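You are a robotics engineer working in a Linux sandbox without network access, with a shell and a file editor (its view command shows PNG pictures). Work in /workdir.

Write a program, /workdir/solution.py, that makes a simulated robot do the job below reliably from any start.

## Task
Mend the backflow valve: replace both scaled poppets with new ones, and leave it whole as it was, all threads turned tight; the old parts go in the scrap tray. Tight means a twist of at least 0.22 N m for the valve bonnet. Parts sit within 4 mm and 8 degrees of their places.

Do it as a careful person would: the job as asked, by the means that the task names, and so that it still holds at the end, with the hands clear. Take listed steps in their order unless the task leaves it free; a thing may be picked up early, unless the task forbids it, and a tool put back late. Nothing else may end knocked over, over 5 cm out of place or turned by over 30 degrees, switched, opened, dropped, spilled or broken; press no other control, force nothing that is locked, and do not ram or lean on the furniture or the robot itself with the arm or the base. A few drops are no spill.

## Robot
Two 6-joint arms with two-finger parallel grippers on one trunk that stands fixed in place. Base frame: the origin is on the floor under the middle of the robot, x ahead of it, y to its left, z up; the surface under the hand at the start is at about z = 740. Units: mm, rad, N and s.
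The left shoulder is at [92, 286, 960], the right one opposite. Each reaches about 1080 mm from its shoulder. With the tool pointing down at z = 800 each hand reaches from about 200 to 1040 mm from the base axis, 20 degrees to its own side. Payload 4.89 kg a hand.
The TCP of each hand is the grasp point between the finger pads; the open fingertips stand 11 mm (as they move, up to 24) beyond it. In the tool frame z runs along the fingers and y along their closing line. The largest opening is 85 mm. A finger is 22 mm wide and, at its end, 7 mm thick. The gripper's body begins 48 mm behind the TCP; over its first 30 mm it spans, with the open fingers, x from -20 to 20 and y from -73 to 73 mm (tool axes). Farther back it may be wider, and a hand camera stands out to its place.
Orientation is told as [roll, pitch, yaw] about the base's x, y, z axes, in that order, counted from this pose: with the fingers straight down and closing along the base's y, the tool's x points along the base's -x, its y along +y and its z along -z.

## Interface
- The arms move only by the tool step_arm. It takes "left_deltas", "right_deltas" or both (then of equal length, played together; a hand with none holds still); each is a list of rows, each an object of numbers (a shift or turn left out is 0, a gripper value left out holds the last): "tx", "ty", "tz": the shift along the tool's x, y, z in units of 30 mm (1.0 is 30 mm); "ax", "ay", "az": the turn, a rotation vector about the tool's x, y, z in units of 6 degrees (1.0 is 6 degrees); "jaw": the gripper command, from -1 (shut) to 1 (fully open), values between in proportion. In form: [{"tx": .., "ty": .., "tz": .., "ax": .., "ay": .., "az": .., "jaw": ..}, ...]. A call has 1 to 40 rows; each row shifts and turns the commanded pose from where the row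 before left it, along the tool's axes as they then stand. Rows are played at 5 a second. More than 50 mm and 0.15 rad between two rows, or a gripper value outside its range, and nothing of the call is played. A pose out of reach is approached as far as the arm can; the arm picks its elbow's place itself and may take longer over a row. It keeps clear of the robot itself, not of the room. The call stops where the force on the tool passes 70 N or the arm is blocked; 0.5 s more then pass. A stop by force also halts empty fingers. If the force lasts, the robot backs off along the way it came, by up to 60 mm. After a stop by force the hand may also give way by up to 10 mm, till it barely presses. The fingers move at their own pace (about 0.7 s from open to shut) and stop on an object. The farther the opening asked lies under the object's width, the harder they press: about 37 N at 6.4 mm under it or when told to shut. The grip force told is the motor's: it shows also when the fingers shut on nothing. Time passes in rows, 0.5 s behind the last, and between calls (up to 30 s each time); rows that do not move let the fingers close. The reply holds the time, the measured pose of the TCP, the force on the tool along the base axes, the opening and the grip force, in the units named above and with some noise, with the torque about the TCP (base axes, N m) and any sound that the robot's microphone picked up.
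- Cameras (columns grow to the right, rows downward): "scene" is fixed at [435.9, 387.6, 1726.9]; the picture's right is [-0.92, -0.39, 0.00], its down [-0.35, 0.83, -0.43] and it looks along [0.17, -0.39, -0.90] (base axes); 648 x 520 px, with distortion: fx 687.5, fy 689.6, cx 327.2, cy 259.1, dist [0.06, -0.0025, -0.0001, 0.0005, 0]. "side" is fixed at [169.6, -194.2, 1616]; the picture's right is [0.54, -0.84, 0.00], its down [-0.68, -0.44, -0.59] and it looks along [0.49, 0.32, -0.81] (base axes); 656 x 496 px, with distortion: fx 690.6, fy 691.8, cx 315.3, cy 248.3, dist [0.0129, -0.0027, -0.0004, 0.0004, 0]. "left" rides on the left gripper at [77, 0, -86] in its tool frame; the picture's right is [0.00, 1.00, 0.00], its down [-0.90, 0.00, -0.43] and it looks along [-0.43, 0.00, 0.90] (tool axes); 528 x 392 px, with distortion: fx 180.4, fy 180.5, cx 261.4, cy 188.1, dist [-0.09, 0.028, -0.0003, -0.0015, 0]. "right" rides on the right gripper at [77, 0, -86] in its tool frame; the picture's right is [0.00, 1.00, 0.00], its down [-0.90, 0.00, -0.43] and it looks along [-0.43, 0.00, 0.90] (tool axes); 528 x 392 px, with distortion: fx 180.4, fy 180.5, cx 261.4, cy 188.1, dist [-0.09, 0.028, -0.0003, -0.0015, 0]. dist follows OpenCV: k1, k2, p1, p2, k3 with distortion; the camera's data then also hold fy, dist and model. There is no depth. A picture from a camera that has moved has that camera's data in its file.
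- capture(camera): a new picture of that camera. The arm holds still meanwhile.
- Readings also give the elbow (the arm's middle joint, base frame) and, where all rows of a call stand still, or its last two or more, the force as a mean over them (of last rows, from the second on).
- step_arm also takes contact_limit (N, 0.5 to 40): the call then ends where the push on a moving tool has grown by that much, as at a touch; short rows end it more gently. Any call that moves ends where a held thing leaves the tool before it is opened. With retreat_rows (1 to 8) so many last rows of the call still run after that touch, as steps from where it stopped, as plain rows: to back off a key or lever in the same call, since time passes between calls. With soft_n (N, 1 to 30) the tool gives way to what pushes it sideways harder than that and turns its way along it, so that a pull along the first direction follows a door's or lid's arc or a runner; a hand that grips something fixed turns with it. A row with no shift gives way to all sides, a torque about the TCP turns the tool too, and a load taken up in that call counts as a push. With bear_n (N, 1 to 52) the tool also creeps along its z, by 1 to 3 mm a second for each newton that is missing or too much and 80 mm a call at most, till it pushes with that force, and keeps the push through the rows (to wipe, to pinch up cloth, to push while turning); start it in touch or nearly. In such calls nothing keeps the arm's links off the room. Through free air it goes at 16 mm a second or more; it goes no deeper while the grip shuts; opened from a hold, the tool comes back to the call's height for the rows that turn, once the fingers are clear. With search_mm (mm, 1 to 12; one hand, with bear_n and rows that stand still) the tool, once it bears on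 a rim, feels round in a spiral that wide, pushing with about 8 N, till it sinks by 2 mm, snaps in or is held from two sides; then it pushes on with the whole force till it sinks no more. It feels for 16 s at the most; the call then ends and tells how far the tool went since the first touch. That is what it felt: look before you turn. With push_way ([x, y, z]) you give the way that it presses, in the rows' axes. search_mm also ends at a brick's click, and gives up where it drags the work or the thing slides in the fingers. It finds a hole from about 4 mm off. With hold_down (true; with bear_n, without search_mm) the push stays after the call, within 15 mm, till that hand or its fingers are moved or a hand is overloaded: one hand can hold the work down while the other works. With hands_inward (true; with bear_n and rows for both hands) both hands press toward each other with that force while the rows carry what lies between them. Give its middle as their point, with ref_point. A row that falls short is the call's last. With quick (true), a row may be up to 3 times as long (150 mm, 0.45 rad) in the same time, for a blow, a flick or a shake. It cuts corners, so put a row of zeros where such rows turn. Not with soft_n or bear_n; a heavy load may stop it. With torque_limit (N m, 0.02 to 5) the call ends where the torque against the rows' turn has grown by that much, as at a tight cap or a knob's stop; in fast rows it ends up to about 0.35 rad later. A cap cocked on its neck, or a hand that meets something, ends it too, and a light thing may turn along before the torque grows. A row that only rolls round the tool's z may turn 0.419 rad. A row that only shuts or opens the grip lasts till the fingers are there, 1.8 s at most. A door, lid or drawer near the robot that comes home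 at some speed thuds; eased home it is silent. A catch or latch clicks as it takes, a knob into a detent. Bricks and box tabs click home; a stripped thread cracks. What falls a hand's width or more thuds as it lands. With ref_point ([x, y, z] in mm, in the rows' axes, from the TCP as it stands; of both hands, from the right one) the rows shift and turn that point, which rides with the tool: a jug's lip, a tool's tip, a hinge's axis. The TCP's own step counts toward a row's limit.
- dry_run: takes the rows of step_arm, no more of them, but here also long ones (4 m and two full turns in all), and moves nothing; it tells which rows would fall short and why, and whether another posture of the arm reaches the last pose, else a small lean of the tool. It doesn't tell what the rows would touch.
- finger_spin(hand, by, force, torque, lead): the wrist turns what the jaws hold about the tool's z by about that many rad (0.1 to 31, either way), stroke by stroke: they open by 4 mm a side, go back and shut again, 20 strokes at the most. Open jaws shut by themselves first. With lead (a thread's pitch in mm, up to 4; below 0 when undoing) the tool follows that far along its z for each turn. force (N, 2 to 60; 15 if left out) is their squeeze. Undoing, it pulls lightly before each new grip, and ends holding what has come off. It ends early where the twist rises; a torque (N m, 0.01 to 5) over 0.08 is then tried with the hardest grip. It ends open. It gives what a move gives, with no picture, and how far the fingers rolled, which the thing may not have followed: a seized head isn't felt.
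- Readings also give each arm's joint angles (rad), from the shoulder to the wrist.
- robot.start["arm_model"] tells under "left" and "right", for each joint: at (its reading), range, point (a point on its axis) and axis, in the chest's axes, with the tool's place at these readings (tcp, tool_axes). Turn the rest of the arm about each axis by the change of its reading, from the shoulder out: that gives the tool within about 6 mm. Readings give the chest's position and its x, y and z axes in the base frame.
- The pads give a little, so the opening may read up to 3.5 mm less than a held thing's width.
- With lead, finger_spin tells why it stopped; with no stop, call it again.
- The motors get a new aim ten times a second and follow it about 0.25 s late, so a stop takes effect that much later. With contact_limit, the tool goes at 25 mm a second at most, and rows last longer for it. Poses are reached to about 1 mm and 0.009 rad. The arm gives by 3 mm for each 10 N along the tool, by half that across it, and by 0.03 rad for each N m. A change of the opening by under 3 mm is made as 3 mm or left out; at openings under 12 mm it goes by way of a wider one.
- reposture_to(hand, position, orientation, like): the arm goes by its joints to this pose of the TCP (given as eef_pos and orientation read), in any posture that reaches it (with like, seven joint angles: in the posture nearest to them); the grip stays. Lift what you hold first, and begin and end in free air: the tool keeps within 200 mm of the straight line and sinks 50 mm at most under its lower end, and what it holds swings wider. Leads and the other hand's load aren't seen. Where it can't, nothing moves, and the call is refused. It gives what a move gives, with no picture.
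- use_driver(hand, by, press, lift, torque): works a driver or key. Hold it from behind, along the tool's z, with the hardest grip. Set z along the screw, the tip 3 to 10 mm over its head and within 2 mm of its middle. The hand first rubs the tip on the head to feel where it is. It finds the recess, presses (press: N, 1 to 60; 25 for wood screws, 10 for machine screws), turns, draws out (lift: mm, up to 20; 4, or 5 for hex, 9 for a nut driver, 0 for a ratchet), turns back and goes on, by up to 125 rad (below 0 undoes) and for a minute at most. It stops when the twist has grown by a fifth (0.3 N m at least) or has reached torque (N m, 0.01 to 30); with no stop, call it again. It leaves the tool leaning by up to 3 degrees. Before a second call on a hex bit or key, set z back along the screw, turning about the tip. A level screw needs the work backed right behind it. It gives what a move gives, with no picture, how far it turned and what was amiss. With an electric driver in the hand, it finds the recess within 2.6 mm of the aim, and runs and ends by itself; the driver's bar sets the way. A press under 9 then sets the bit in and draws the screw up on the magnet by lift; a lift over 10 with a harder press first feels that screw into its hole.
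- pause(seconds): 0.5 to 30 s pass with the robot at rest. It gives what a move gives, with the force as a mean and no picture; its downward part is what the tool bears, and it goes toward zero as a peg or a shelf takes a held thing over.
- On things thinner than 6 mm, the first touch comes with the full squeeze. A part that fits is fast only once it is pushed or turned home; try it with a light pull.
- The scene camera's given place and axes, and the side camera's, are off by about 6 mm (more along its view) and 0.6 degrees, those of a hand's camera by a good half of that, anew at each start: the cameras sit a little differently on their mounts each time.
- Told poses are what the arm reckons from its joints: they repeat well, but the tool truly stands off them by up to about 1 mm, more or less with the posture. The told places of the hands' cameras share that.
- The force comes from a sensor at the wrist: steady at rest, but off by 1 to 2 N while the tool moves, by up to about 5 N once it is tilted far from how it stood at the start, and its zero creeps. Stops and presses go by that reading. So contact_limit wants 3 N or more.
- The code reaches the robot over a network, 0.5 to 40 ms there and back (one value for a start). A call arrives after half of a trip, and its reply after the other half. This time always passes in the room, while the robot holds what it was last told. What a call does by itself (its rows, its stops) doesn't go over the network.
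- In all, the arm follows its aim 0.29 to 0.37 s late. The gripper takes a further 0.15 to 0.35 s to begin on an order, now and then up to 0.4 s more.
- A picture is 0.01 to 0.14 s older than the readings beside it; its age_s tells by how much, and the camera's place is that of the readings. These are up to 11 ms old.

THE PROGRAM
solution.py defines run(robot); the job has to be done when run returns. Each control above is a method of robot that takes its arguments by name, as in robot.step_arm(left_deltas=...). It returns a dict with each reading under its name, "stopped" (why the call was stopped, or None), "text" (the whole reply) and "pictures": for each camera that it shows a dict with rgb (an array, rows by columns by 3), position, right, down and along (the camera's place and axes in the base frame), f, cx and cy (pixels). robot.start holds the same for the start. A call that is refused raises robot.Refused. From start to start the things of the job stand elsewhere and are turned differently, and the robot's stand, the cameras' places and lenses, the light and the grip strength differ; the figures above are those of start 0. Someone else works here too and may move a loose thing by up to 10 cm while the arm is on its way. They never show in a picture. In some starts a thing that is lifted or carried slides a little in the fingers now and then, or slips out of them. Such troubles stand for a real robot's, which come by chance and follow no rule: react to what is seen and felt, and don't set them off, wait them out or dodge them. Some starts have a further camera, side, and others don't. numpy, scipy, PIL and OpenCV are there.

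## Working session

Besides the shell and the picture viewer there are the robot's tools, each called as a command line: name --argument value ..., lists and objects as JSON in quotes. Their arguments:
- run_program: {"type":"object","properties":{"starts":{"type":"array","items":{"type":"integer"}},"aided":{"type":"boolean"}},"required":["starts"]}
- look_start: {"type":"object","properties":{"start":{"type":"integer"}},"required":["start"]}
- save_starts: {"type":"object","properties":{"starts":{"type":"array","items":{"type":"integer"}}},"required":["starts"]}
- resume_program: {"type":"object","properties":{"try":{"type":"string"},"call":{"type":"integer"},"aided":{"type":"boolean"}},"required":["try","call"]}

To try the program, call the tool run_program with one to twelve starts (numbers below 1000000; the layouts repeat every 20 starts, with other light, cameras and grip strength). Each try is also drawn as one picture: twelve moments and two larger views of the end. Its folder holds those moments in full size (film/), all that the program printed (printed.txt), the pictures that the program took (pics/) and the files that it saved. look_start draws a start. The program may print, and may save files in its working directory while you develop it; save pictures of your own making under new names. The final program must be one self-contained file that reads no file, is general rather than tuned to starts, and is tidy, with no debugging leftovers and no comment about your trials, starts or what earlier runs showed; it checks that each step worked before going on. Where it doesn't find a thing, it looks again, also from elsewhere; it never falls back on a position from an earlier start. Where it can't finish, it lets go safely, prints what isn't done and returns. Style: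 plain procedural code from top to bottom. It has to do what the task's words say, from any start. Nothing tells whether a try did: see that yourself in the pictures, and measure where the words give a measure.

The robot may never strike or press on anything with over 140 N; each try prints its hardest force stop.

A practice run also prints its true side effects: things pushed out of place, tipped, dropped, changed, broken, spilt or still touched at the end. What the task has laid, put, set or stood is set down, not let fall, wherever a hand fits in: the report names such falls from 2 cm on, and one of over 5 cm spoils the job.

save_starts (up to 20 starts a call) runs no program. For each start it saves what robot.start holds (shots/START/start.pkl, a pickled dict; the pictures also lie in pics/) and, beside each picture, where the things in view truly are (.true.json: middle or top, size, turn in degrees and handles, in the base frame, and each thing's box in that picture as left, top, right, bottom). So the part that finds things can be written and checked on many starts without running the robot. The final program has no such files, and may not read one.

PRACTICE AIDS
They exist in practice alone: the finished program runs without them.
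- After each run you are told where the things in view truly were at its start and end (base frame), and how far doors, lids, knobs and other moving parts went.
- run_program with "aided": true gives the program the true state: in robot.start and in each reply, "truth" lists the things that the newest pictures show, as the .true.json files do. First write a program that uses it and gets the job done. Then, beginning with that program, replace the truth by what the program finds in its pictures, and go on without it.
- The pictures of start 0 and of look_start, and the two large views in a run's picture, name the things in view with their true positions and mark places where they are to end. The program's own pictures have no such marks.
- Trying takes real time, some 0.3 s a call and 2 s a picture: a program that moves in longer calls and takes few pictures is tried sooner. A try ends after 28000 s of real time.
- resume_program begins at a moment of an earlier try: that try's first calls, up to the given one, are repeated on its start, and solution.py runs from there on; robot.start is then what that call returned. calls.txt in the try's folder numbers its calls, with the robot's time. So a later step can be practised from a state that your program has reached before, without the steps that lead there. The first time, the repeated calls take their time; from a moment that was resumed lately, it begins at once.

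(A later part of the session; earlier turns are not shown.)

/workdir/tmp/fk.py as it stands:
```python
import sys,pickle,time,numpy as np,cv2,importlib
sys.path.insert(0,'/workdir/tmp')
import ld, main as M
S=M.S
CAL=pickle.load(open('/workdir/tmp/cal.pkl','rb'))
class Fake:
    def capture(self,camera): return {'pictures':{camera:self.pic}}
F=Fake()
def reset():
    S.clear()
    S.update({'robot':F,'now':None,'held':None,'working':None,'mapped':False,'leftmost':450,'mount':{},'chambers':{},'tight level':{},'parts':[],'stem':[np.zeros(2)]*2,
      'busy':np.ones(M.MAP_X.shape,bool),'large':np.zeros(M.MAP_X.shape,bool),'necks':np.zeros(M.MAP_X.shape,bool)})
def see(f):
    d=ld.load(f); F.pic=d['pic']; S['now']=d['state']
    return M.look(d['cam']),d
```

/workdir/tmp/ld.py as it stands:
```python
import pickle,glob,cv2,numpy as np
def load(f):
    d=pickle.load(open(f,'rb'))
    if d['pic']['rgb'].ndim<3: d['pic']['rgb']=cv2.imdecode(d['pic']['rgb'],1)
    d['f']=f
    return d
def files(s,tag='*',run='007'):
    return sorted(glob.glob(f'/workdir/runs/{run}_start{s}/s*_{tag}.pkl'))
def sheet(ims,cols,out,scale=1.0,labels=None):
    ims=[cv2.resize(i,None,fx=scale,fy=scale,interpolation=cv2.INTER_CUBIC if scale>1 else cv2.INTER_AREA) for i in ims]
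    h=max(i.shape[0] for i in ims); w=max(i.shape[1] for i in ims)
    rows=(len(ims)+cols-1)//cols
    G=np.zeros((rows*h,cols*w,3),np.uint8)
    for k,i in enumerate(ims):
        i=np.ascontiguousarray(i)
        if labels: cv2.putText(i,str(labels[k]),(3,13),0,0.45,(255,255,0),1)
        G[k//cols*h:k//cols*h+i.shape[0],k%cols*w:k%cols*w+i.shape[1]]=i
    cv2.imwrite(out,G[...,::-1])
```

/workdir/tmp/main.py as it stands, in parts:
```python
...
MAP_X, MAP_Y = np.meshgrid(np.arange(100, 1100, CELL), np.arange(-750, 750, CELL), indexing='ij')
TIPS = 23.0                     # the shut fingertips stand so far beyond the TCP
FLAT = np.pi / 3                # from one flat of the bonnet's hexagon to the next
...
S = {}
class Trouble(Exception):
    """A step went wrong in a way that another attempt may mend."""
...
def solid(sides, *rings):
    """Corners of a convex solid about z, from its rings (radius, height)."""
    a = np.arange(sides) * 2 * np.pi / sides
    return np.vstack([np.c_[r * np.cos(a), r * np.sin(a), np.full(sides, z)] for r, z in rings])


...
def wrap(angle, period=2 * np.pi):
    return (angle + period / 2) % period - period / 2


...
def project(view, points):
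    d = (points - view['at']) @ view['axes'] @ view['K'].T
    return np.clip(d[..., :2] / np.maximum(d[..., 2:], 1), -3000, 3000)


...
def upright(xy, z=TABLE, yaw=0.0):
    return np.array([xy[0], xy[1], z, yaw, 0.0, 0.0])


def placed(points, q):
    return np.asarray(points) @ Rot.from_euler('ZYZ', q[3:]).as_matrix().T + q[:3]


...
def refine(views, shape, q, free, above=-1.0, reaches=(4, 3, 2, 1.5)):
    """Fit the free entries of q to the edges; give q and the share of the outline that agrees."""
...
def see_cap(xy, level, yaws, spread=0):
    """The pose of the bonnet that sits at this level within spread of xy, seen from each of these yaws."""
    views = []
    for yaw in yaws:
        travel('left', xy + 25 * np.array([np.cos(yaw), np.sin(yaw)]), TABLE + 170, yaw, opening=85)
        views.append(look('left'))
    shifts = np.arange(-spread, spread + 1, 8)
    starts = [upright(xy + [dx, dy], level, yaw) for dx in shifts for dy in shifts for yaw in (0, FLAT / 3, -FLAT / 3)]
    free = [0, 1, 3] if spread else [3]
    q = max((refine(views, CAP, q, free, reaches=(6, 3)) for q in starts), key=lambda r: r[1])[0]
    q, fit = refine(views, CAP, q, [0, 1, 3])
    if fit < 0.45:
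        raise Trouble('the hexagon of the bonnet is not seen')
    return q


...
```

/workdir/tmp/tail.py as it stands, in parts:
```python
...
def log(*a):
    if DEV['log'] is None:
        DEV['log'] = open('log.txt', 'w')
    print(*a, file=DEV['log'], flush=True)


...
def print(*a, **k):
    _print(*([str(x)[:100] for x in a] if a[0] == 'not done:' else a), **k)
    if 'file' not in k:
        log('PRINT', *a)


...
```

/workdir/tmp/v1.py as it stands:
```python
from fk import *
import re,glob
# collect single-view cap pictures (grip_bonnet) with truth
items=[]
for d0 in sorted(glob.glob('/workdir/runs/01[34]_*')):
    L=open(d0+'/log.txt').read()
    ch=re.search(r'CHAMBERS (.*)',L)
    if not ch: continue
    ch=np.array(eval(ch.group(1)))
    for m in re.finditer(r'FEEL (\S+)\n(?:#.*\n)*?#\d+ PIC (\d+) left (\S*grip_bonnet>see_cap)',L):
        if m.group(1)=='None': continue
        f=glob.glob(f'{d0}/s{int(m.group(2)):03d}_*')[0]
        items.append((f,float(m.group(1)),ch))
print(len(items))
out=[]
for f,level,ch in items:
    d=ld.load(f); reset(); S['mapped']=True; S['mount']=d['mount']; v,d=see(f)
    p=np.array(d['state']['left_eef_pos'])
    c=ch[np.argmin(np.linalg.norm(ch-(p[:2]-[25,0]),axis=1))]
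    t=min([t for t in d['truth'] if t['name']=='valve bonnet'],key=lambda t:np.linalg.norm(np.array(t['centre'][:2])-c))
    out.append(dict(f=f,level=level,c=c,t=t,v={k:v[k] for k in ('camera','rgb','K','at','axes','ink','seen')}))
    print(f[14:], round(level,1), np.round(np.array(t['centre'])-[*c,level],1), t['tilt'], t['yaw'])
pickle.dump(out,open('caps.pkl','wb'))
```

```bash
cd /workdir/tmp; grep -h CHAMBERS ../runs/01[34]_*/log.txt | head -30; sed -i "s#runs/01\[34\]_\*#runs/014_*#" v1.py; python v1.py | head -120
```

```text
   CHAMBERS right [array([595.5, -63.6]), array([595.3,  14.5])] [np.float64(798.6793934896282), np.float64(800.4700866808732)] ['truth-d [-0.5 -0.4] z 831.0 tilt 0 yaw -90.0', 'truth-d [-0.3 -0.5] z 831.0 tilt 0 yaw -90.0']
   CHAMBERS left [array([595.2, -63.6]), array([595.7,  14.4])] [np.float64(802.4098263235014), np.float64(802.834191999313)] ['truth-d [-0.2 -0.4] z 831.0 tilt 0 yaw -90.0', 'truth-d [-0.7 -0.4] z 831.0 tilt 0 yaw -90.0']
   CHAMBERS right [array([645.3, -63.6]), array([645. ,  14.4])] [np.float64(799.2828281658999), np.float64(801.827838749325)] ['truth-d [-0.3 -0.4] z 831.0 tilt 0 yaw -90.0', 'truth-d [ 0.  -0.4] z 831.0 tilt 0 yaw -90.0']
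   CHAMBERS left [array([645.9, -63.9]), array([645.9,  14.1])] [np.float64(803.4269309259057), np.float64(802.623990762353)] ['truth-d [-0.9 -0.1] z 831.0 tilt 0 yaw -90.0', 'truth-d [-0.9 -0.1] z 831.0 tilt 0 yaw -90.0']
   CHAMBERS right [array([ 695.8, -113.5]), array([695.8, -35.3])] [np.float64(800.0972585999687), np.float64(804.0274748036384)] ['truth-d [-0.8 -0.5] z 831.0 tilt 0 yaw -90.0', 'truth-d [-0.8 -0.7] z 831.0 tilt 0 yaw -90.0']
   CHAMBERS left [array([ 694.9, -113.6]), array([695.6, -35.5])] [np.float64(800.8054084143588), np.float64(803.5400994570356)] ['truth-d [ 0.1 -0.4] z 831.0 tilt 0 yaw -90.0', 'truth-d [-0.6 -0.5] z 831.0 tilt 0 yaw -90.0']
   CHAMBERS right [array([695. , -63.7]), array([694.8,  14.3])] [np.float64(801.8244048318875), np.float64(801.9484718858637)] ['truth-d [-0.  -0.3] z 831.0 tilt 0 yaw -90.0', 'truth-d [ 0.2 -0.3] z 831.0 tilt 0 yaw -90.0']
   CHAMBERS left [array([695.1, -63.9]), array([695.1,  14.1])] [np.float64(798.7472684909529), np.float64(802.21117214804)] ['truth-d [-0.1 -0.1] z 831.0 tilt 0 yaw -90.0', 'truth-d [-0.1 -0.1] z 831.0 tilt 0 yaw -90.0']
   CHAMBERS right [array([ 595. , -113.5]), array([594.8, -35.6])] [np.float64(798.7933917479643), np.float64(800.3130382172521)] ['truth-d [ 0.  -0.5] z 831.0 tilt 0 yaw -90.0', 'truth-d [ 0.2 -0.4] z 831.0 tilt 0 yaw -90.0']
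   CHAMBERS left [array([ 595.7, -114.1]), array([595.6, -35.9])] [np.float64(798.8097343064975), np.float64(798.7585036042066)] ['truth-d [-0.7  0.1] z 831.0 tilt 0 yaw -90.0', 'truth-d [-0.6 -0.1] z 831.0 tilt 0 yaw -90.0']
   CHAMBERS right [array([ 745.7, -114.3]), array([746. , -36.1])] [np.float64(803.6873066669564), np.float64(804.2426247941687)] ['truth-d [-0.7  0.3] z 831.0 tilt 0 yaw -90.0', 'truth-d [-1.   0.1] z 831.0 tilt 0 yaw -90.0']
   CHAMBERS left [array([ 745.3, -113.3]), array([745.1, -35.5])] [np.float64(802.0766092362754), np.float64(801.7686397037018)] ['truth-d [-0.3 -0.7] z 831.0 tilt 0 yaw -90.0', 'truth-d [-0.1 -0.5] z 831.0 tilt 0 yaw -90.0']
   CHAMBERS right [array([ 645.5, -113.6]), array([645.7, -35.4])] [np.float64(802.8414978198917), np.float64(803.5229319875111)] ['truth-d [-0.5 -0.4] z 831.0 tilt 0 yaw -90.0', 'truth-d [-0.7 -0.6] z 831.0 tilt 0 yaw -90.0']
   CHAMBERS left [array([ 645.1, -114.4]), array([644.9, -36.4])] [np.float64(799.2482889681156), np.float64(803.2711292095654)] ['truth-d [-0.1  0.4] z 831.0 tilt 0 yaw -90.0', 'truth-d [0.1 0.4] z 831.0 tilt 0 yaw -90.0']
   CHAMBERS right [array([645.1, -63.8]), array([645.2,  14.2])] [np.float64(798.7694080172791), np.float64(801.6638118055739)] ['truth-d [-0.1 -0.2] z 831.0 tilt 0 yaw -90.0', 'truth-d [-0.2 -0.2] z 831.0 tilt 0 yaw -90.0']
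   CHAMBERS left [array([646.2, -64.2]), array([646. ,  13.7])] [np.float64(799.2838062801258), np.float64(799.0037036165687)] ['truth-d [-1.2  0.2] z 831.0 tilt 0 yaw -90.0', 'truth-d [-1.   0.3] z 831.0 tilt 0 yaw -90.0']
   CHAMBERS right [array([ 695.1, -114.4]), array([695.3, -36.2])] [np.float64(803.3740439195734), np.float64(802.2482262181209)] ['truth-d [-0.1  0.4] z 831.0 tilt 0 yaw -90.0', 'truth-d [-0.3  0.2] z 831.0 tilt 0 yaw -90.0']
   CHAMBERS [[594.27, 36.11], [594.31, 114.07]]
   CHAMBERS [[595.68, -113.23], [595.33, -35.2]]
   CHAMBERS [[695.06, -13.99], [695.21, 63.93]]
   CHAMBERS [[694.57, -63.8], [694.78, 14.55]]
   CHAMBERS [[595.08, -14.45], [594.59, 63.64]]
   CHAMBERS [[695.62, -113.97], [695.37, -35.53]]
   CHAMBERS [[695.67, 35.63], [695.13, 113.55]]
   CHAMBERS [[694.93, -63.88], [694.95, 14.06]]
   CHAMBERS [[595.04, -114.23], [594.62, -36.36]]
   CHAMBERS [[644.63, -114.47], [644.41, -36.71]]
   CHAMBERS [[645.93, -64.83], [645.65, 13.44]]
   CHAMBERS [[694.12, -114.83], [694.43, -36.95]]
100
014_start100/s022_see_cap.pkl 802.5 [ 0.7 -0.1 28.5] 0 -90.0
014_start100/s023_see_cap.pkl 802.6 [ 0.7 -0.1 28.4] 0 -90.0
014_start100/s024_see_cap.pkl 802.4 [ 0.7 -0.1 28.6] 0 -90.0
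014_start100/s025_see_cap.pkl 802.6 [ 0.7 -0.1 28.4] 0 -90.0
014_start100/s026_see_cap.pkl 802.5 [ 0.7 -0.1 28.5] 0 -90.0
014_start100/s027_see_cap.pkl 802.4 [ 0.7 -0.1 28.6] 0 -90.0
014_start100/s028_see_cap.pkl 802.4 [ 0.7 -0.1 28.6] 0 -90.0
014_start100/s029_see_cap.pkl 802.5 [ 0.7 -0.1 28.5] 0 -90.0
014_start100/s030_see_cap.pkl 802.5 [ 0.7 -0.1 28.5] 0 -90.0
014_start100/s031_see_cap.pkl 802.4 [ 0.7 -0.1 28.6] 0 -90.0
014_start100/s034_see_cap.pkl 802.6 [ 0.7 -0.1 28.4] 0 -90.0
014_start100/s035_see_cap.pkl 802.7 [ 0.7 -0.1 28.3] 0 -90.0
014_start100/s036_see_cap.pkl 802.5 [ 0.7 -0.1 28.5] 0 -90.0
014_start100/s037_see_cap.pkl 802.4 [ 0.7 -0.1 28.6] 0 -90.0
014_start100/s038_see_cap.pkl 802.4 [ 0.7 -0.1 28.6] 0 -90.0
014_start100/s087_see_cap.pkl 808.6 [ 0.7 -0.1 28.4] 0 -90.0
014_start100/s091_see_cap.pkl 808.5 [ 0.7 -0.1 28.5] 0 -150.0
014_start100/s092_see_cap.pkl 808.7 [ 0.7 -0.1 28.3] 0 -150.0
014_start100/s093_see_cap.pkl 808.7 [ 0.7 -0.1 28.3] 0 30.0
014_start101/s022_see_cap.pkl 803.5 [-0.7 -0.8 27.5] 0 -90.0
014_start101/s023_see_cap.pkl 803.5 [-0.7 -0.8 27.5] 0 -90.0
014_start101/s026_see_cap.pkl 803.5 [-0.3 -0.8 27.5] 0 -90.0
014_start101/s027_see_cap.pkl 803.5 [-0.3 -0.8 27.5] 0 -90.0
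014_start101/s028_see_cap.pkl 803.6 [-0.3 -0.8 27.4] 0 -90.0
014_start101/s077_see_cap.pkl 809.6 [-0.7 -0.8 27.4] 0 -150.0
014_start101/s078_see_cap.pkl 809.5 [-0.7 -0.8 27.5] 0 -150.0
014_start101/s079_see_cap.pkl 809.5 [-0.7 -0.8 27.5] 0 -150.0
014_start101/s080_see_cap.pkl 809.5 [-0.7 -0.8 27.5] 0 30.0
014_start101/s081_see_cap.pkl 809.4 [-0.7 -0.8 27.6] 0 30.0
014_start101/s082_see_cap.pkl 809.4 [-0.7 -0.8 27.6] 0 30.0
014_start101/s083_see_cap.pkl 809.6 [-0.7 -0.8 27.4] 0 30.0
014_start101/s084_see_cap.pkl 809.5 [-0.7 -0.8 27.5] 0 21.0
014_start101/s085_see_cap.pkl 809.3 [-0.7 -0.8 27.7] 0 14.0
014_start101/s086_see_cap.pkl 809.3 [-0.7 -0.8 27.7] 0 -150.0
014_start101/s087_see_cap.pkl 809.5 [-0.7 -0.8 27.5] 0 -150.0
014_start101/s088_see_cap.pkl 809.5 [-0.7 -0.8 27.5] 0 -150.0
014_start102/s015_see_cap.pkl 802.7 [-0.1 -0.  28.3] 0 -90.0
014_start102/s018_see_cap.pkl 802.8 [-0.2  0.1 28.2] 0 -90.0
014_start102/s062_see_cap.pkl 808.7 [-0.1 -0.  28.3] 0 -90.0
014_start102/s066_see_cap.pkl 808.8 [-0.2  0.1 28.2] 0 -150.0
014_start103/s022_see_cap.pkl 803.0 [ 0.4 -0.2 28. ] 0 -90.0
014_start103/s025_see_cap.pkl 802.9 [ 0.2 -0.6 28.1] 0 -90.0
014_start103/s026_see_cap.pkl 809.0 [ 0.2 -0.6 28. ] 0 58.0
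014_start103/s083_see_cap.pkl 808.8 [ 0.4 -0.2 28.2] 0 -90.0
014_start103/s087_see_cap.pkl 808.8 [ 0.2 -0.6 28.2] 0 150.0
014_start104/s023_see_cap.pkl 802.9 [-0.1  0.4 28.1] 0 -90.0
014_start104/s024_see_cap.pkl 802.7 [-0.1  0.4 28.3] 0 -90.0
014_start104/s025_see_cap.pkl 803.0 [-0.1  0.4 28. ] 0 -90.0
014_start104/s028_see_cap.pkl 802.9 [ 0.4  0.4 28.1] 0 -90.0
014_start104/s029_see_cap.pkl 802.8 [ 0.4  0.4 28.2] 0 -90.0
014_start104/s030_see_cap.pkl 802.9 [ 0.4  0.4 28.1] 0 -90.0
014_start104/s031_see_cap.pkl 802.9 [ 0.4  0.4 28.1] 0 -90.0
014_start104/s032_see_cap.pkl 802.8 [ 0.4  0.4 28.2] 0 -90.0
014_start104/s033_see_cap.pkl 802.9 [ 0.4  0.4 28.1] 0 -90.0
014_start104/s087_see_cap.pkl 808.8 [-0.1  0.4 28.2] 0 -90.0
014_start104/s091_see_cap.pkl 809.0 [ 0.4  0.4 28. ] 0 -150.0
014_start105/s022_see_cap.pkl 802.8 [-0.6 -0.  28.2] 0 -90.0
014_start105/s023_see_cap.pkl 802.8 [-0.6 -0.  28.2] 0 -90.0
014_start105/s024_see_cap.pkl 802.6 [-0.6 -0.  28.4] 0 -90.0
014_start105/s027_see_cap.pkl 802.8 [-0.4 -0.5 28.2] 0 -90.0
014_start105/s076_see_cap.pkl 808.7 [-0.6 -0.  28.3] 0 -30.0
014_start105/s077_see_cap.pkl 809.1 [-0.6 -0.  27.9] 0 -30.0
014_start105/s078_see_cap.pkl 808.8 [-0.6 -0.  28.2] 0 -30.0
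014_start105/s079_see_cap.pkl 808.7 [-0.6 -0.  28.3] 0 -30.0
014_start105/s080_see_cap.pkl 808.8 [-0.6 -0.  28.2] 0 -41.0
014_start105/s081_see_cap.pkl 808.8 [-0.6 -0.  28.2] 0 -41.0
014_start105/s082_see_cap.pkl 808.8 [-0.6 -0.  28.2] 0 150.0
014_start105/s083_see_cap.pkl 808.7 [-0.6 -0.  28.3] 0 150.0
014_start105/s084_see_cap.pkl 808.9 [-0.6 -0.  28.1] 0 150.0
014_start105/s085_see_cap.pkl 808.7 [-0.6 -0.  28.3] 0 150.0
014_start105/s086_see_cap.pkl 809.0 [-0.6 -0.  28. ] 0 150.0
014_start106/s022_see_cap.pkl 802.9 [-0.7  0.4 28.1] 0 -90.0
014_start106/s025_see_cap.pkl 803.1 [-0.1  0.5 27.9] 0 -90.0
014_start106/s026_see_cap.pkl 803.0 [-0.1  0.5 28. ] 0 -90.0
014_start106/s075_see_cap.pkl 808.9 [-0.7  0.4 28.1] 0 -150.0
014_start106/s079_see_cap.pkl 809.2 [-0.1  0.5 27.8] 0 -90.0
014_start143/s022_see_cap.pkl 803.0 [ 0.1 -0.1 28. ] 0 -90.0
014_start143/s023_see_cap.pkl 802.6 [ 0.1 -0.1 28.4] 0 -90.0
014_start143/s024_see_cap.pkl 802.9 [ 0.1 -0.1 28.1] 0 -90.0
014_start143/s025_see_cap.pkl 802.8 [ 0.1 -0.1 28.2] 0 -90.0
014_start143/s028_see_cap.pkl 802.9 [ 0.  -0.1 28.1] 0 -90.0
014_start148/s022_see_cap.pkl 802.7 [-0.   0.2 28.3] 0 -90.0
014_start148/s023_see_cap.pkl 802.8 [-0.   0.2 28.2] 0 -90.0
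014_start148/s024_see_cap.pkl 802.9 [-0.   0.2 28.1] 0 -90.0
014_start148/s027_see_cap.pkl 802.8 [ 0.4  0.4 28.2] 0 -90.0
014_start148/s076_see_cap.pkl 808.8 [-0.   0.2 28.2] 0 -90.0
014_start148/s080_see_cap.pkl 808.9 [ 0.4  0.4 28.1] 0 -90.0
014_start148/s081_see_cap.pkl 808.8 [ 0.4  0.4 28.2] 0 -90.0
014_start17/s022_see_cap.pkl 803.4 [ 0.4  0.5 27.6] 0 -90.0
014_start17/s025_see_cap.pkl 803.4 [ 0.6  0.7 27.6] 0 -90.0
014_start17/s074_see_cap.pkl 809.2 [ 0.4  0.5 27.8] 0 -150.0
014_start17/s078_see_cap.pkl 809.4 [ 0.6  0.7 27.6] 0 -30.0
014_start18/s016_see_cap.pkl 803.8 [-0.9  0.8 27.2] 0 -90.0
014_start18/s019_see_cap.pkl 803.8 [-0.6  0.6 27.2] 0 -90.0
014_start18/s072_see_cap.pkl 809.8 [-0.9  0.8 27.2] 0 148.0
014_start18/s079_see_cap.pkl 809.7 [-0.6  0.6 27.3] 0 -150.0
014_start18/s080_see_cap.pkl 810.0 [-0.6  0.6 27. ] 0 -150.0
014_start18/s081_see_cap.pkl 809.9 [-0.6  0.6 27.1] 0 30.0
014_start19/s015_see_cap.pkl 803.1 [ 0.9  0.8 27.9] 0 -90.0
014_start19/s016_see_cap.pkl 803.1 [ 0.9  0.8 27.9] 0 -90.0
```

```bash
cd /workdir/tmp; cat > v2.py <<'EOF'
from fk import *
C=pickle.load(open('caps.pkl','rb'))
seen=set(); ims=[];lab=[]
for c in C:
    s=c['f'].split('/')[3]
    key=(s,c['level']>806)
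    if key in seen: continue
    seen.add(key)
    v=c['v']; t=c['t']
    q=M.upright(t['centre'][:2],t['centre'][2]-29,np.radians(t['yaw']))
    u=M.project(v,q[:3]+[0,0,57]).astype(int); k=4
    im=cv2.resize(v['rgb'].astype(np.uint8)[u[1]-36:u[1]+44,u[0]-40:u[0]+40],None,fx=k,fy=k,interpolation=cv2.INTER_CUBIC)
    for x in M.project(v,M.placed(M.solid(6,(21.1,58),(22.5,56.5)),q)): cv2.circle(im,tuple(((x-u+[40.5,36.5])*k).astype(int)),1,(0,0,255),-1)
    ims.append(im); lab.append(s[4:]+' %d'%c['level'])
ld.sheet(ims[:20],5,'c.png',1,lab)
EOF
python v2.py
```

```text
(no output)
```

View /workdir/tmp/c.png

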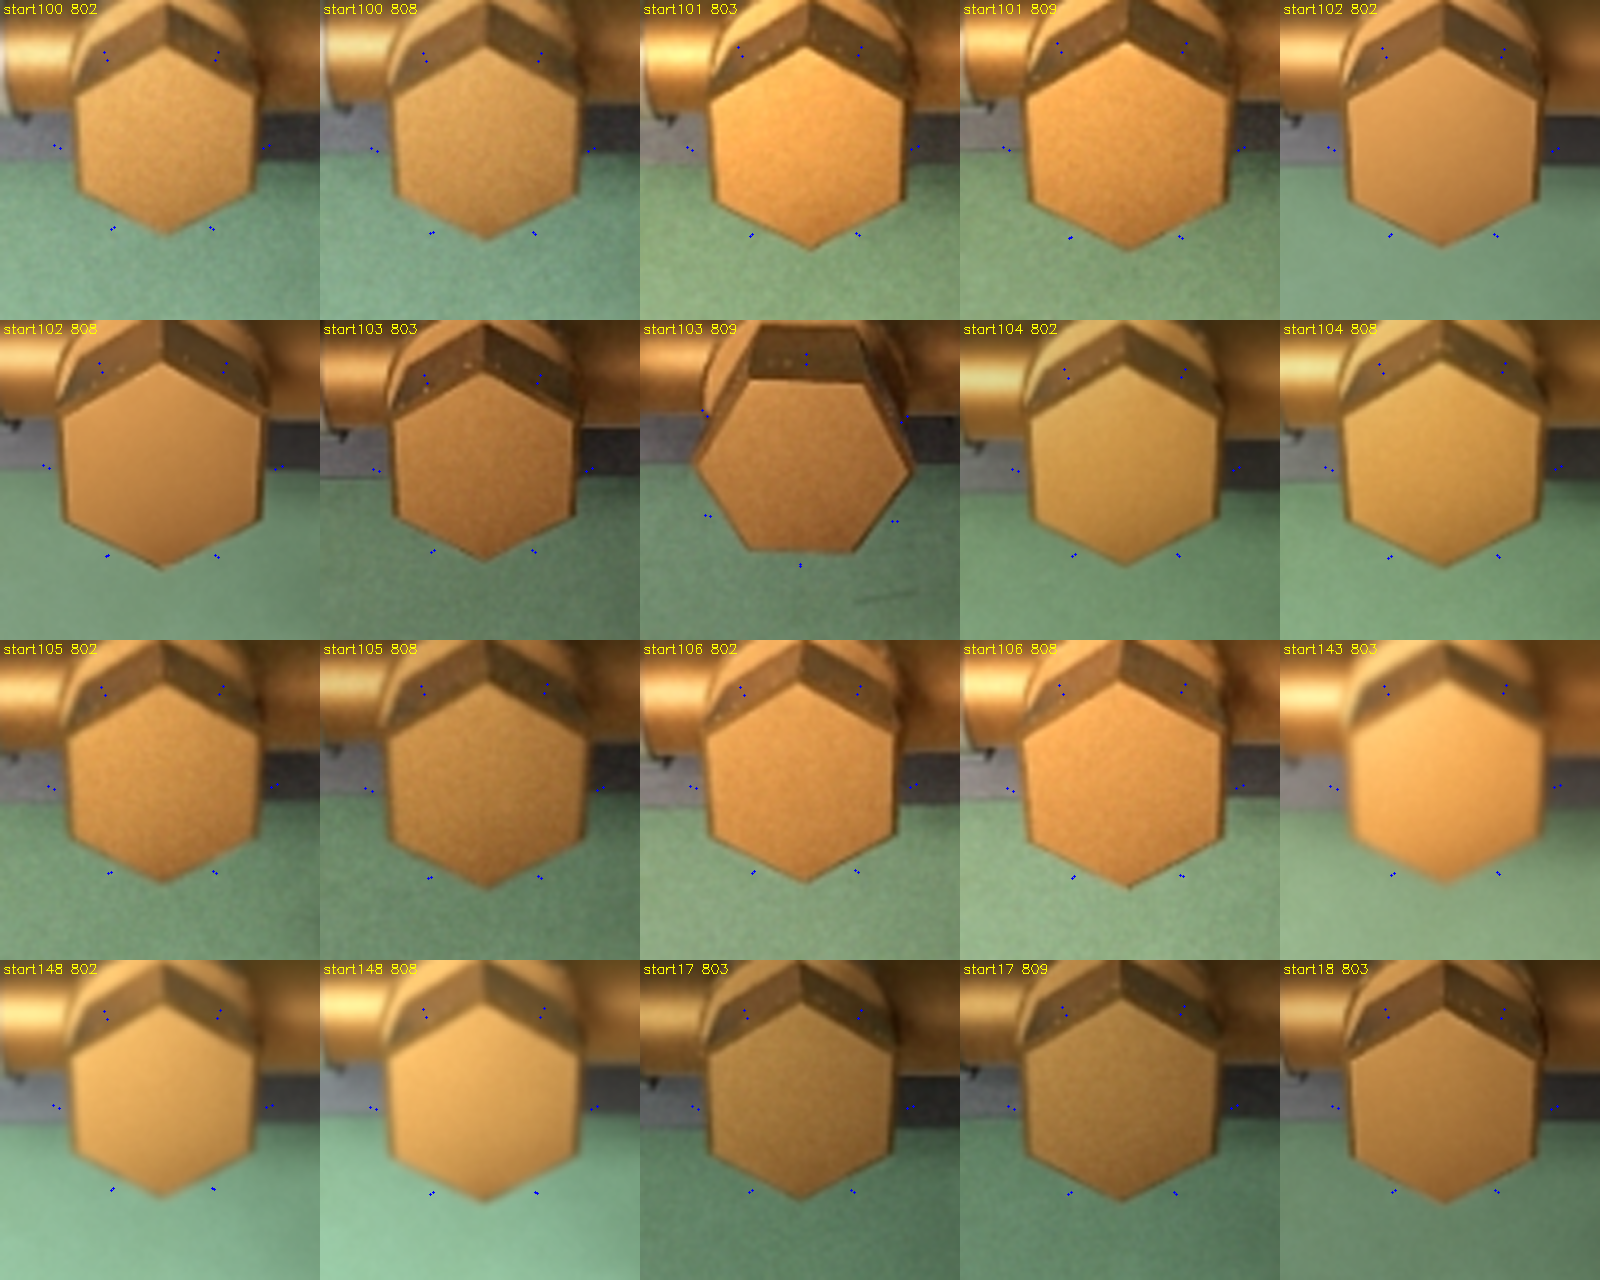

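```bash
cd /workdir/tmp; cat > v3.py <<'EOF'
from fk import *
C=pickle.load(open('caps.pkl','rb'))
def test(r,z,dz,verbose=False):
    shape=[M.solid(6,(r,z))]
    R=[]
    for c in C:
        v=c['v']; t=c['t']; level=c['level']-dz
        starts=[M.upright(c['c'],level,y) for y in np.radians([0,15,30,45])]
        q=max((M.refine([v],shape,q,[3],reaches=(6,3)) for q in starts),key=lambda r:r[1])[0]
        q,fit=M.refine([v],shape,q,[0,1,3])
        R.append([fit,np.degrees(M.wrap(q[3]-np.radians(t['yaw']+30),M.FLAT)),*(q[:2]-t['centre'][:2])])
        if verbose and (fit<0.7 or abs(R[-1][1])>2): print(c['f'][14:],np.round(R[-1],2))
    R=np.array(R)
    print(r,z,dz,'fit min/med %.2f %.2f'%(R[:,0].min(),np.median(R[:,0])),'yaw max %.1f'%np.abs(R[:,1]).max(),'xy mean',R[:,2:].mean(0).round(2),'max',np.abs(R[:,2:]).max(0).round(2))
for r in (19.6,20,20.4,20.8,21.2):
    test(r,58,1)
test(20.4,58,1,True)
EOF
python v3.py
```

```text
19.6 58 1 fit min/med 0.28 0.36 yaw max 13.7 xy mean [-0.22  0.2 ] max [1.37 1.07]
20 58 1 fit min/med 0.34 0.57 yaw max 8.4 xy mean [-0.39  0.24] max [1.41 0.94]
20.4 58 1 fit min/med 0.56 0.95 yaw max 0.6 xy mean [-0.01  0.22] max [0.96 1.02]
20.8 58 1 fit min/med 0.84 1.00 yaw max 0.7 xy mean [0.19 0.21] max [0.83 1.03]
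21.2 58 1 fit min/med 0.83 0.98 yaw max 1.4 xy mean [0.33 0.17] max [0.96 1.01]
014_start143/s023_see_cap.pkl [ 0.63  0.17 -0.2   0.18]
014_start143/s024_see_cap.pkl [ 0.65  0.5  -0.44  0.33]
014_start143/s025_see_cap.pkl [ 0.56  0.15 -0.21  0.15]
014_start143/s028_see_cap.pkl [ 0.6   0.16 -0.22 -0.  ]
20.4 58 1 fit min/med 0.56 0.95 yaw max 0.6 xy mean [-0.01  0.22] max [0.96 1.02]
```

```bash
cd /workdir/tmp; sed -i 's/^CAP = .*/CAP = [solid(6, (21.0, 58))]/; s/^TIPS = 23.0 /TIPS = 24.0 /' main.py; cat > v4.py <<'EOF'
from fk import *
import re,glob
old=[M.solid(6, (22.5, 55.4), (21.1, 56.9))]
for d0 in sorted(glob.glob('/workdir/runs/014_*')):
    L=open(d0+'/log.txt').read()
    ns=re.findall(r'PIC (\d+) left measure_chambers>see_cap',L)[-4:]
    line=d0[14:]
    for pair in (ns[:2],ns[2:]):
        views=[]
        for n in pair:
            f=glob.glob(f'{d0}/s{int(n):03d}_*')[0]
            d=ld.load(f); reset(); S['mapped']=True; S['mount']=d['mount']; v,d=see(f); views.append(v)
        xy=np.mean([v['at'][:2] for v in views],0)
        t=min([t for t in d['truth'] if t['name']=='valve bonnet'],key=lambda t:np.linalg.norm(np.array(t['centre'][:2])-xy))
        for shape in (old,M.CAP):
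            sp=24
            shifts=np.arange(-sp,sp+1,8)
            starts=[M.upright(xy+[dx,dy],802,y) for dx in shifts for dy in shifts for y in (0,M.FLAT/3,-M.FLAT/3)]
            rs=sorted((M.refine(views,shape,q,[0,1,3],reaches=(6,3)) for q in starts),key=lambda r:-r[1])
            q,fit=M.refine(views,shape,rs[0][0],[0,1,3])
            other=max([r[1] for r in rs if np.linalg.norm(r[0][:2]-q[:2])>3],default=0)
            line+='  | %s fit %.2f oth %.2f'%(np.round(q[:2]-t['centre'][:2],1),fit,other)
    print(line,flush=True)
EOF
time python v4.py
```

```text
014_start100  | [-0.7  0.1] fit 0.57 oth 0.41  | [-0.2  0.5] fit 0.96 oth 0.48  | [-0.7  0.1] fit 0.67 oth 0.40  | [-0.1  0.3] fit 0.95 oth 0.46
014_start101  | [0.7 0.8] fit 0.82 oth 0.48  | [0.7 0.6] fit 0.77 oth 0.44  | [0.3 0.8] fit 0.85 oth 0.42  | [0.6 0.8] fit 0.70 oth 0.46
014_start102  | [0.1 0. ] fit 0.82 oth 0.37  | [0.2 0.1] fit 0.78 oth 0.37  | [ 0.2 -0.1] fit 0.83 oth 0.36  | [ 0.4 -0.2] fit 0.87 oth 0.36
014_start103  | [-0.4  0.2] fit 0.82 oth 0.40  | [0.1 0.2] fit 0.80 oth 0.38  | [-0.2  0.6] fit 0.73 oth 0.39  | [-0.1  0.2] fit 0.87 oth 0.43
014_start104  | [ 0.1 -0.4] fit 0.65 oth 0.32  | [ 0.1 -0.4] fit 0.95 oth 0.43  | [-0.4 -0.4] fit 0.83 oth 0.33  | [-0.1 -0.4] fit 0.93 oth 0.39
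014_start105  | [0.6 0. ] fit 0.66 oth 0.36  | [0.6 0.3] fit 0.79 oth 0.38  | [0.4 0.5] fit 0.71 oth 0.43  | [0.7 0.6] fit 0.88 oth 0.46
014_start106  | [ 0.6 -0.4] fit 0.73 oth 0.36  | [ 0.4 -0.6] fit 0.82 oth 0.38  | [ 0.1 -0.4] fit 0.90 oth 0.43  | [ 0.3 -0.6] fit 0.88 oth 0.44
014_start143  | [-0.1  0.1] fit 0.89 oth 0.32  | [ 0.3 -0. ] fit 0.71 oth 0.36  | [-0.1  0.1] fit 0.77 oth 0.37  | [ 0.3 -0.1] fit 0.74 oth 0.40
014_start148  | [ 0.  -0.2] fit 0.80 oth 0.56  | [ 0.2 -0.3] fit 0.78 oth 0.38  | [-0.4 -0.4] fit 0.67 oth 0.34  | [ 0.1 -0.1] fit 0.92 oth 0.40
014_start17  | [-0.4 -0.5] fit 0.79 oth 0.36  | [-0.3 -0.9] fit 0.77 oth 0.35  | [-0.6 -0.7] fit 0.81 oth 0.37  | [-0.3 -0.8] fit 0.84 oth 0.39
014_start18  | [ 0.9 -0.8] fit 0.57 oth 0.37  | [ 0.8 -0.6] fit 0.81 oth 0.40  | [ 0.6 -0.5] fit 0.76 oth 0.31  | [ 0.7 -0.4] fit 0.81 oth 0.36
014_start19  | [-0.9 -0.8] fit 0.62 oth 0.39  | [-0.6 -0.9] fit 0.84 oth 0.39  | [-0.6 -1. ] fit 0.75 oth 0.51  | [-0.6 -0.9] fit 0.84 oth 0.36
real	1m31.512s
user	1m31.636s
sys	0m0.124s
```

```bash
cd /workdir; sed -i 's/    if fit < 0.45:\n        raise Trouble(.the hexagon/XX/' tmp/main.py; python - <<'EOF'
import re
p='/workdir/tmp/main.py'; s=open(p).read()
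s=s.replace("""    if fit < 0.45:
        raise Trouble('the hexagon""","""    if fit < 0.55:
        raise Trouble('the hexagon""")
open(p,'w').write(s)
EOF
for f in runs/01[34]_*/log.txt; do grep -n -B4 "slipped out" $f | grep -v "^--" | cut -c1-260 | sed "s#^#${f:5:12} #" ; done | head -80
```

```text
013_start143 252-#207 PIC 43 left put_on_table
013_start143 253-   shows 1.0
013_start143 254-#208 put_on_table l 296.3 p [495.4, 202.0, 928.0] o [-0.002, 0.0, -0.002] j 0.183 F [0.8, -0.4, 0.3] T 0.0 w 0.0 | heard: thud / stopped in row 3 (left hand): the held thing left the tool; the commanded pose is now the measured one
013_start143 255-#209 put_on_table>lose l 299.8 p [495.5, 201.8, 927.7] o [-0.002, 0.0, -0.002] j 0.183 F [0.5, -0.4, 0.4] T 0.01 w 0.0 | 
013_start143 256:PRINT the spring slipped out of the fingers
013_start17/ 459-#357 take_from_table>grasp l 514.2 p [496.8, -32.9, 789.6] o [0.004, 0.0, 1.044] j 1.634 F [-1.9, 0.5, 1.4] T 0.02 w 38.8 | 
013_start17/ 460-   GRASP bonnet 0 38.8 [ 0.   0.  33.3]
013_start17/ 461-#358 screw_on>travel l 515.6 p [496.5, -32.7, 916.9] o [0.0, -0.002, 1.044] j 1.634 F [-0.6, 0.3, -0.3] T -0.01 w 5.2 | stopped in row 5 (left hand): the held thing left the tool; the commanded pose is now the measured one
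013_start17/ 462-#359 screw_on>travel>lose l 519.1 p [496.4, -32.7, 916.9] o [0.0, -0.002, 1.044] j 1.634 F [-0.4, 0.2, -0.1] T 0.0 w 0.0 | 
013_start17/ 463:PRINT the bonnet slipped out of the fingers
014_start103 175-#151 unscrew>grasp l 232.5 p [694.9, 14.4, 867.4] o [0.002, 0.002, 2.611] j 3.0 F [-0.4, 0.0, -3.5] T 0.01 w 38.9 | 
014_start103 176-   GRASP bonnet 1 38.9 [-0.1  0.  33.7]
014_start103 177-#152 put_on_table>travel l 233.7 p [695.1, 14.5, 939.1] o [0.002, 0.005, 2.611] j 3.0 F [-0.8, 0.2, 0.0] T 0.0 w 16.5 | stopped in row 4 (left hand): the held thing left the tool; the commanded pose is now the measured one
014_start103 178-#153 put_on_table>travel>lose l 237.2 p [695.2, 14.4, 939.2] o [0.002, 0.005, 2.611] j 3.0 F [-0.3, 0.3, -0.2] T 0.0 w 0.0 | 
014_start103 179:PRINT the bonnet slipped out of the fingers
014_start143 468-   GRASP spring 1 20.4 [-0.1 -0.  29.1]
014_start143 469-#377 put_in_valve>travel l 557.9 p [498.9, 202.1, 940.3] o [0.0, -0.002, -0.001] j 0.183 F [0.3, -0.5, -0.6] T 0.0 w 20.4 | 
014_start143 470-#378 put_in_valve>travel l 559.9 p [691.3, 17.6, 939.6] o [0.003, 0.002, -0.002] j 0.387 F [-0.5, -0.4, 0.5] T 0.02 w 0.0 | heard: thud / stopped in row 8 (left hand): the held thing left the tool; the commanded pose is now the measured one
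014_start143 471-#379 put_in_valve>travel>lose l 563.4 p [691.4, 17.5, 939.6] o [0.002, 0.002, -0.002] j 0.387 F [-0.7, -0.3, 0.3] T 0.01 w 0.0 | 
014_start143 472:PRINT the spring slipped out of the fingers
014_start148 596-#477 unscrew>grasp l 729.0 p [594.7, -36.6, 868.3] o [-0.004, -0.002, 2.487] j 3.004 F [0.6, 0.2, -3.5] T 0.02 w 39.2 | 
014_start148 597-   GRASP bonnet 1 39.2 [ 0.1 -0.  33.7]
014_start148 598-#478 screw_on>travel l 730.1 p [594.3, -35.9, 939.7] o [-0.004, 0.003, 2.487] j 3.002 F [0.1, 0.2, -0.3] T 0.01 w 27.5 | stopped in row 4 (left hand): the held thing left the tool; the commanded pose is now the measured one
014_start148 599-#479 screw_on>travel>lose l 733.6 p [594.3, -35.9, 939.8] o [-0.004, 0.002, 2.487] j 3.002 F [0.2, 0.3, -0.6] T 0.0 w 0.0 | 
014_start148 600:PRINT the bonnet slipped out of the fingers
014_start18/ 456-#361 screw_on>travel l 553.8 p [497.3, 14.2, 939.5] o [0.002, 0.002, 1.04] j 1.56 F [-0.7, 0.1, -3.7] T 0.02 w 39.2 | 
014_start18/ 457-#362 screw_on>travel l 555.1 p [497.5, 14.2, 939.5] o [0.0, 0.0, 0.005] j 0.527 F [-0.7, 0.5, -4.3] T 0.01 w 39.2 | 
014_start18/ 458-#363 screw_on>travel l 556.3 p [609.7, -45.2, 939.7] o [0.003, 0.0, -0.002] j 0.515 F [0.1, 0.1, -0.3] T 0.02 w 0.0 | heard: thud / stopped in row 4 (left hand): the held thing left the tool; the commanded pose is now the measured one
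014_start18/ 459-#364 screw_on>travel>lose l 559.8 p [609.8, -45.3, 939.6] o [0.002, 0.0, -0.002] j 0.515 F [-0.2, -0.3, -0.3] T 0.03 w 0.0 | 
014_start18/ 460:PRINT the bonnet slipped out of the fingers
014_start18/ 534-#425 take_from_table>grasp l 668.3 p [484.9, 110.1, 789.7] o [-0.002, 0.001, 1.051] j 1.421 F [-0.7, -0.5, 0.4] T -0.02 w 38.9 | 
014_start18/ 535-   GRASP bonnet 1 38.9 [-0.5 -0.  33.5]
014_start18/ 536-#426 screw_on>travel l 669.7 p [485.4, 110.8, 928.3] o [-0.002, 0.001, 1.051] j 1.421 F [-0.4, 0.1, -0.9] T 0.01 w 20.8 | stopped in row 5 (left hand): the held thing left the tool; the commanded pose is now the measured one
014_start18/ 537-#427 screw_on>travel>lose l 673.2 p [485.4, 110.8, 928.3] o [-0.002, 0.002, 1.049] j 1.421 F [-0.5, -0.2, -0.8] T 0.01 w 0.0 | 
014_start18/ 538:PRINT the bonnet slipped out of the fingers
014_start19/ 108-#91 unscrew>grasp l 128.7 p [694.2, -114.6, 868.0] o [-0.002, -0.002, 2.461] j 3.0 F [0.4, -0.3, -3.4] T -0.02 w 38.9 | 
014_start19/ 109-   GRASP bonnet 0 38.9 [ 0.1 -0.  33.7]
014_start19/ 110-#92 put_on_table>travel l 129.9 p [693.8, -114.7, 939.6] o [-0.002, 0.0, 2.461] j 3.0 F [0.1, -0.1, 0.1] T -0.03 w 0.0 | stopped in row 4 (left hand): the held thing left the tool; the commanded pose is now the measured one
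014_start19/ 111-#93 put_on_table>travel>lose l 133.4 p [693.8, -114.7, 939.5] o [-0.002, -0.002, 2.461] j 3.0 F [0.2, -0.1, 0.0] T -0.03 w 0.0 | 
014_start19/ 112:PRINT the bonnet slipped out of the fingers
```

```bash
cd /workdir; cat > solution.py <<'EOF'
import numpy as np
def run(robot):
    for cam in ('left','scene'):
        r=robot.capture(camera=cam)
    for t in r['truth']:
        if any(k in t['name'] for k in ('bonnet','retainer','spring','poppet')): print(t['name'],t['centre'],t['tilt'],t['yaw'])
EOF
grep -n "^ *9[0-5]\b" runs/014_start19/calls.txt | cut -c1-200
```

```text
90:90 127.9 s step_arm
91:91 128.7 s step_arm
92:92 129.9 s step_arm
93:93 133.4 s pause
94:94 135.4 s step_arm
95:95 136.2 s step_arm
```

resume_program --try "014_start19" --call 93 --aided true

```text
start 19: the program ran to its end; ended at 133 s after 2 calls; force stops 0; side effects: none; picture: runs/015_start19/film.png
truly, at the start (base frame, mm): poppet middle [567.0, -37.0, 774.0], turned -105.0 degrees; poppet middle [604.0, -153.0, 774.0], turned 155.0 degrees; valve bonnet middle [695.0, -36.0, 831.0], turned -90.0 degrees; valve bonnet middle [695.0, -114.0, 831.0], turned -90.0 degrees; scrap top [735.0, 225.0, 744.0], turned -90.0 degrees; scrap tray middle [735.0, 225.0, 752.0], turned -90.0 degrees
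truly, at the end (base frame, mm): poppet middle [567.0, -37.0, 774.0], turned -105.0 degrees; poppet middle [604.0, -153.0, 774.0], turned 155.0 degrees; valve bonnet middle [695.0, -36.0, 831.0], turned -90.0 degrees; valve bonnet middle [718.0, -126.0, 829.0], turned 53.0 degrees; scrap top [735.0, 225.0, 744.0], turned -90.0 degrees; leaflet middle [1031.0, -149.0, 873.0], turned -85.0 degrees; scrap tray middle [735.0, 225.0, 752.0], turned -90.0 degrees
poppet [567.0, -37.0, 774.0] 0 -105.0
poppet [604.0, -153.0, 774.0] 0 155.0
valve bonnet [695.0, -36.0, 831.0] 0 -90.0
valve bonnet [718.0, -126.0, 829.0] 39 53.0
```

```bash
cd /workdir; ls runs/015_start19 runs/015_start19/pics runs/015_start19/film; python - <<'EOF'
import cv2,glob,numpy as np
f=sorted(glob.glob('runs/015_start19/pics/*left.png'))[-1]
a=cv2.imread(f); a=cv2.resize(a,None,fx=2,fy=2,interpolation=cv2.INTER_CUBIC)
f=sorted(glob.glob('runs/015_start19/pics/*scene.png'))[-1]
b=cv2.imread(f); print(b.shape)
b=cv2.resize(b,None,fx=784/b.shape[0],fy=784/b.shape[0],interpolation=cv2.INTER_CUBIC)
a=cv2.resize(a,(int(a.shape[1]*784/a.shape[0]),784))
cv2.imwrite('tmp/c.png',np.hstack([a,b]))
EOF
```

```text
runs/015_start19:
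calls.txt
film
film.png
pics
printed.txt
solution.py

runs/015_start19/film:
00_0s.png
01_13s.png
02_26s.png
03_37s.png
04_48s.png
05_60s.png
06_76s.png
07_92s.png
08_104s.png
09_117s.png
10_133s.png
11_133s.png

runs/015_start19/pics:
116_left.json
116_left.png
117_scene.json
117_scene.png
(520, 648, 3)
```

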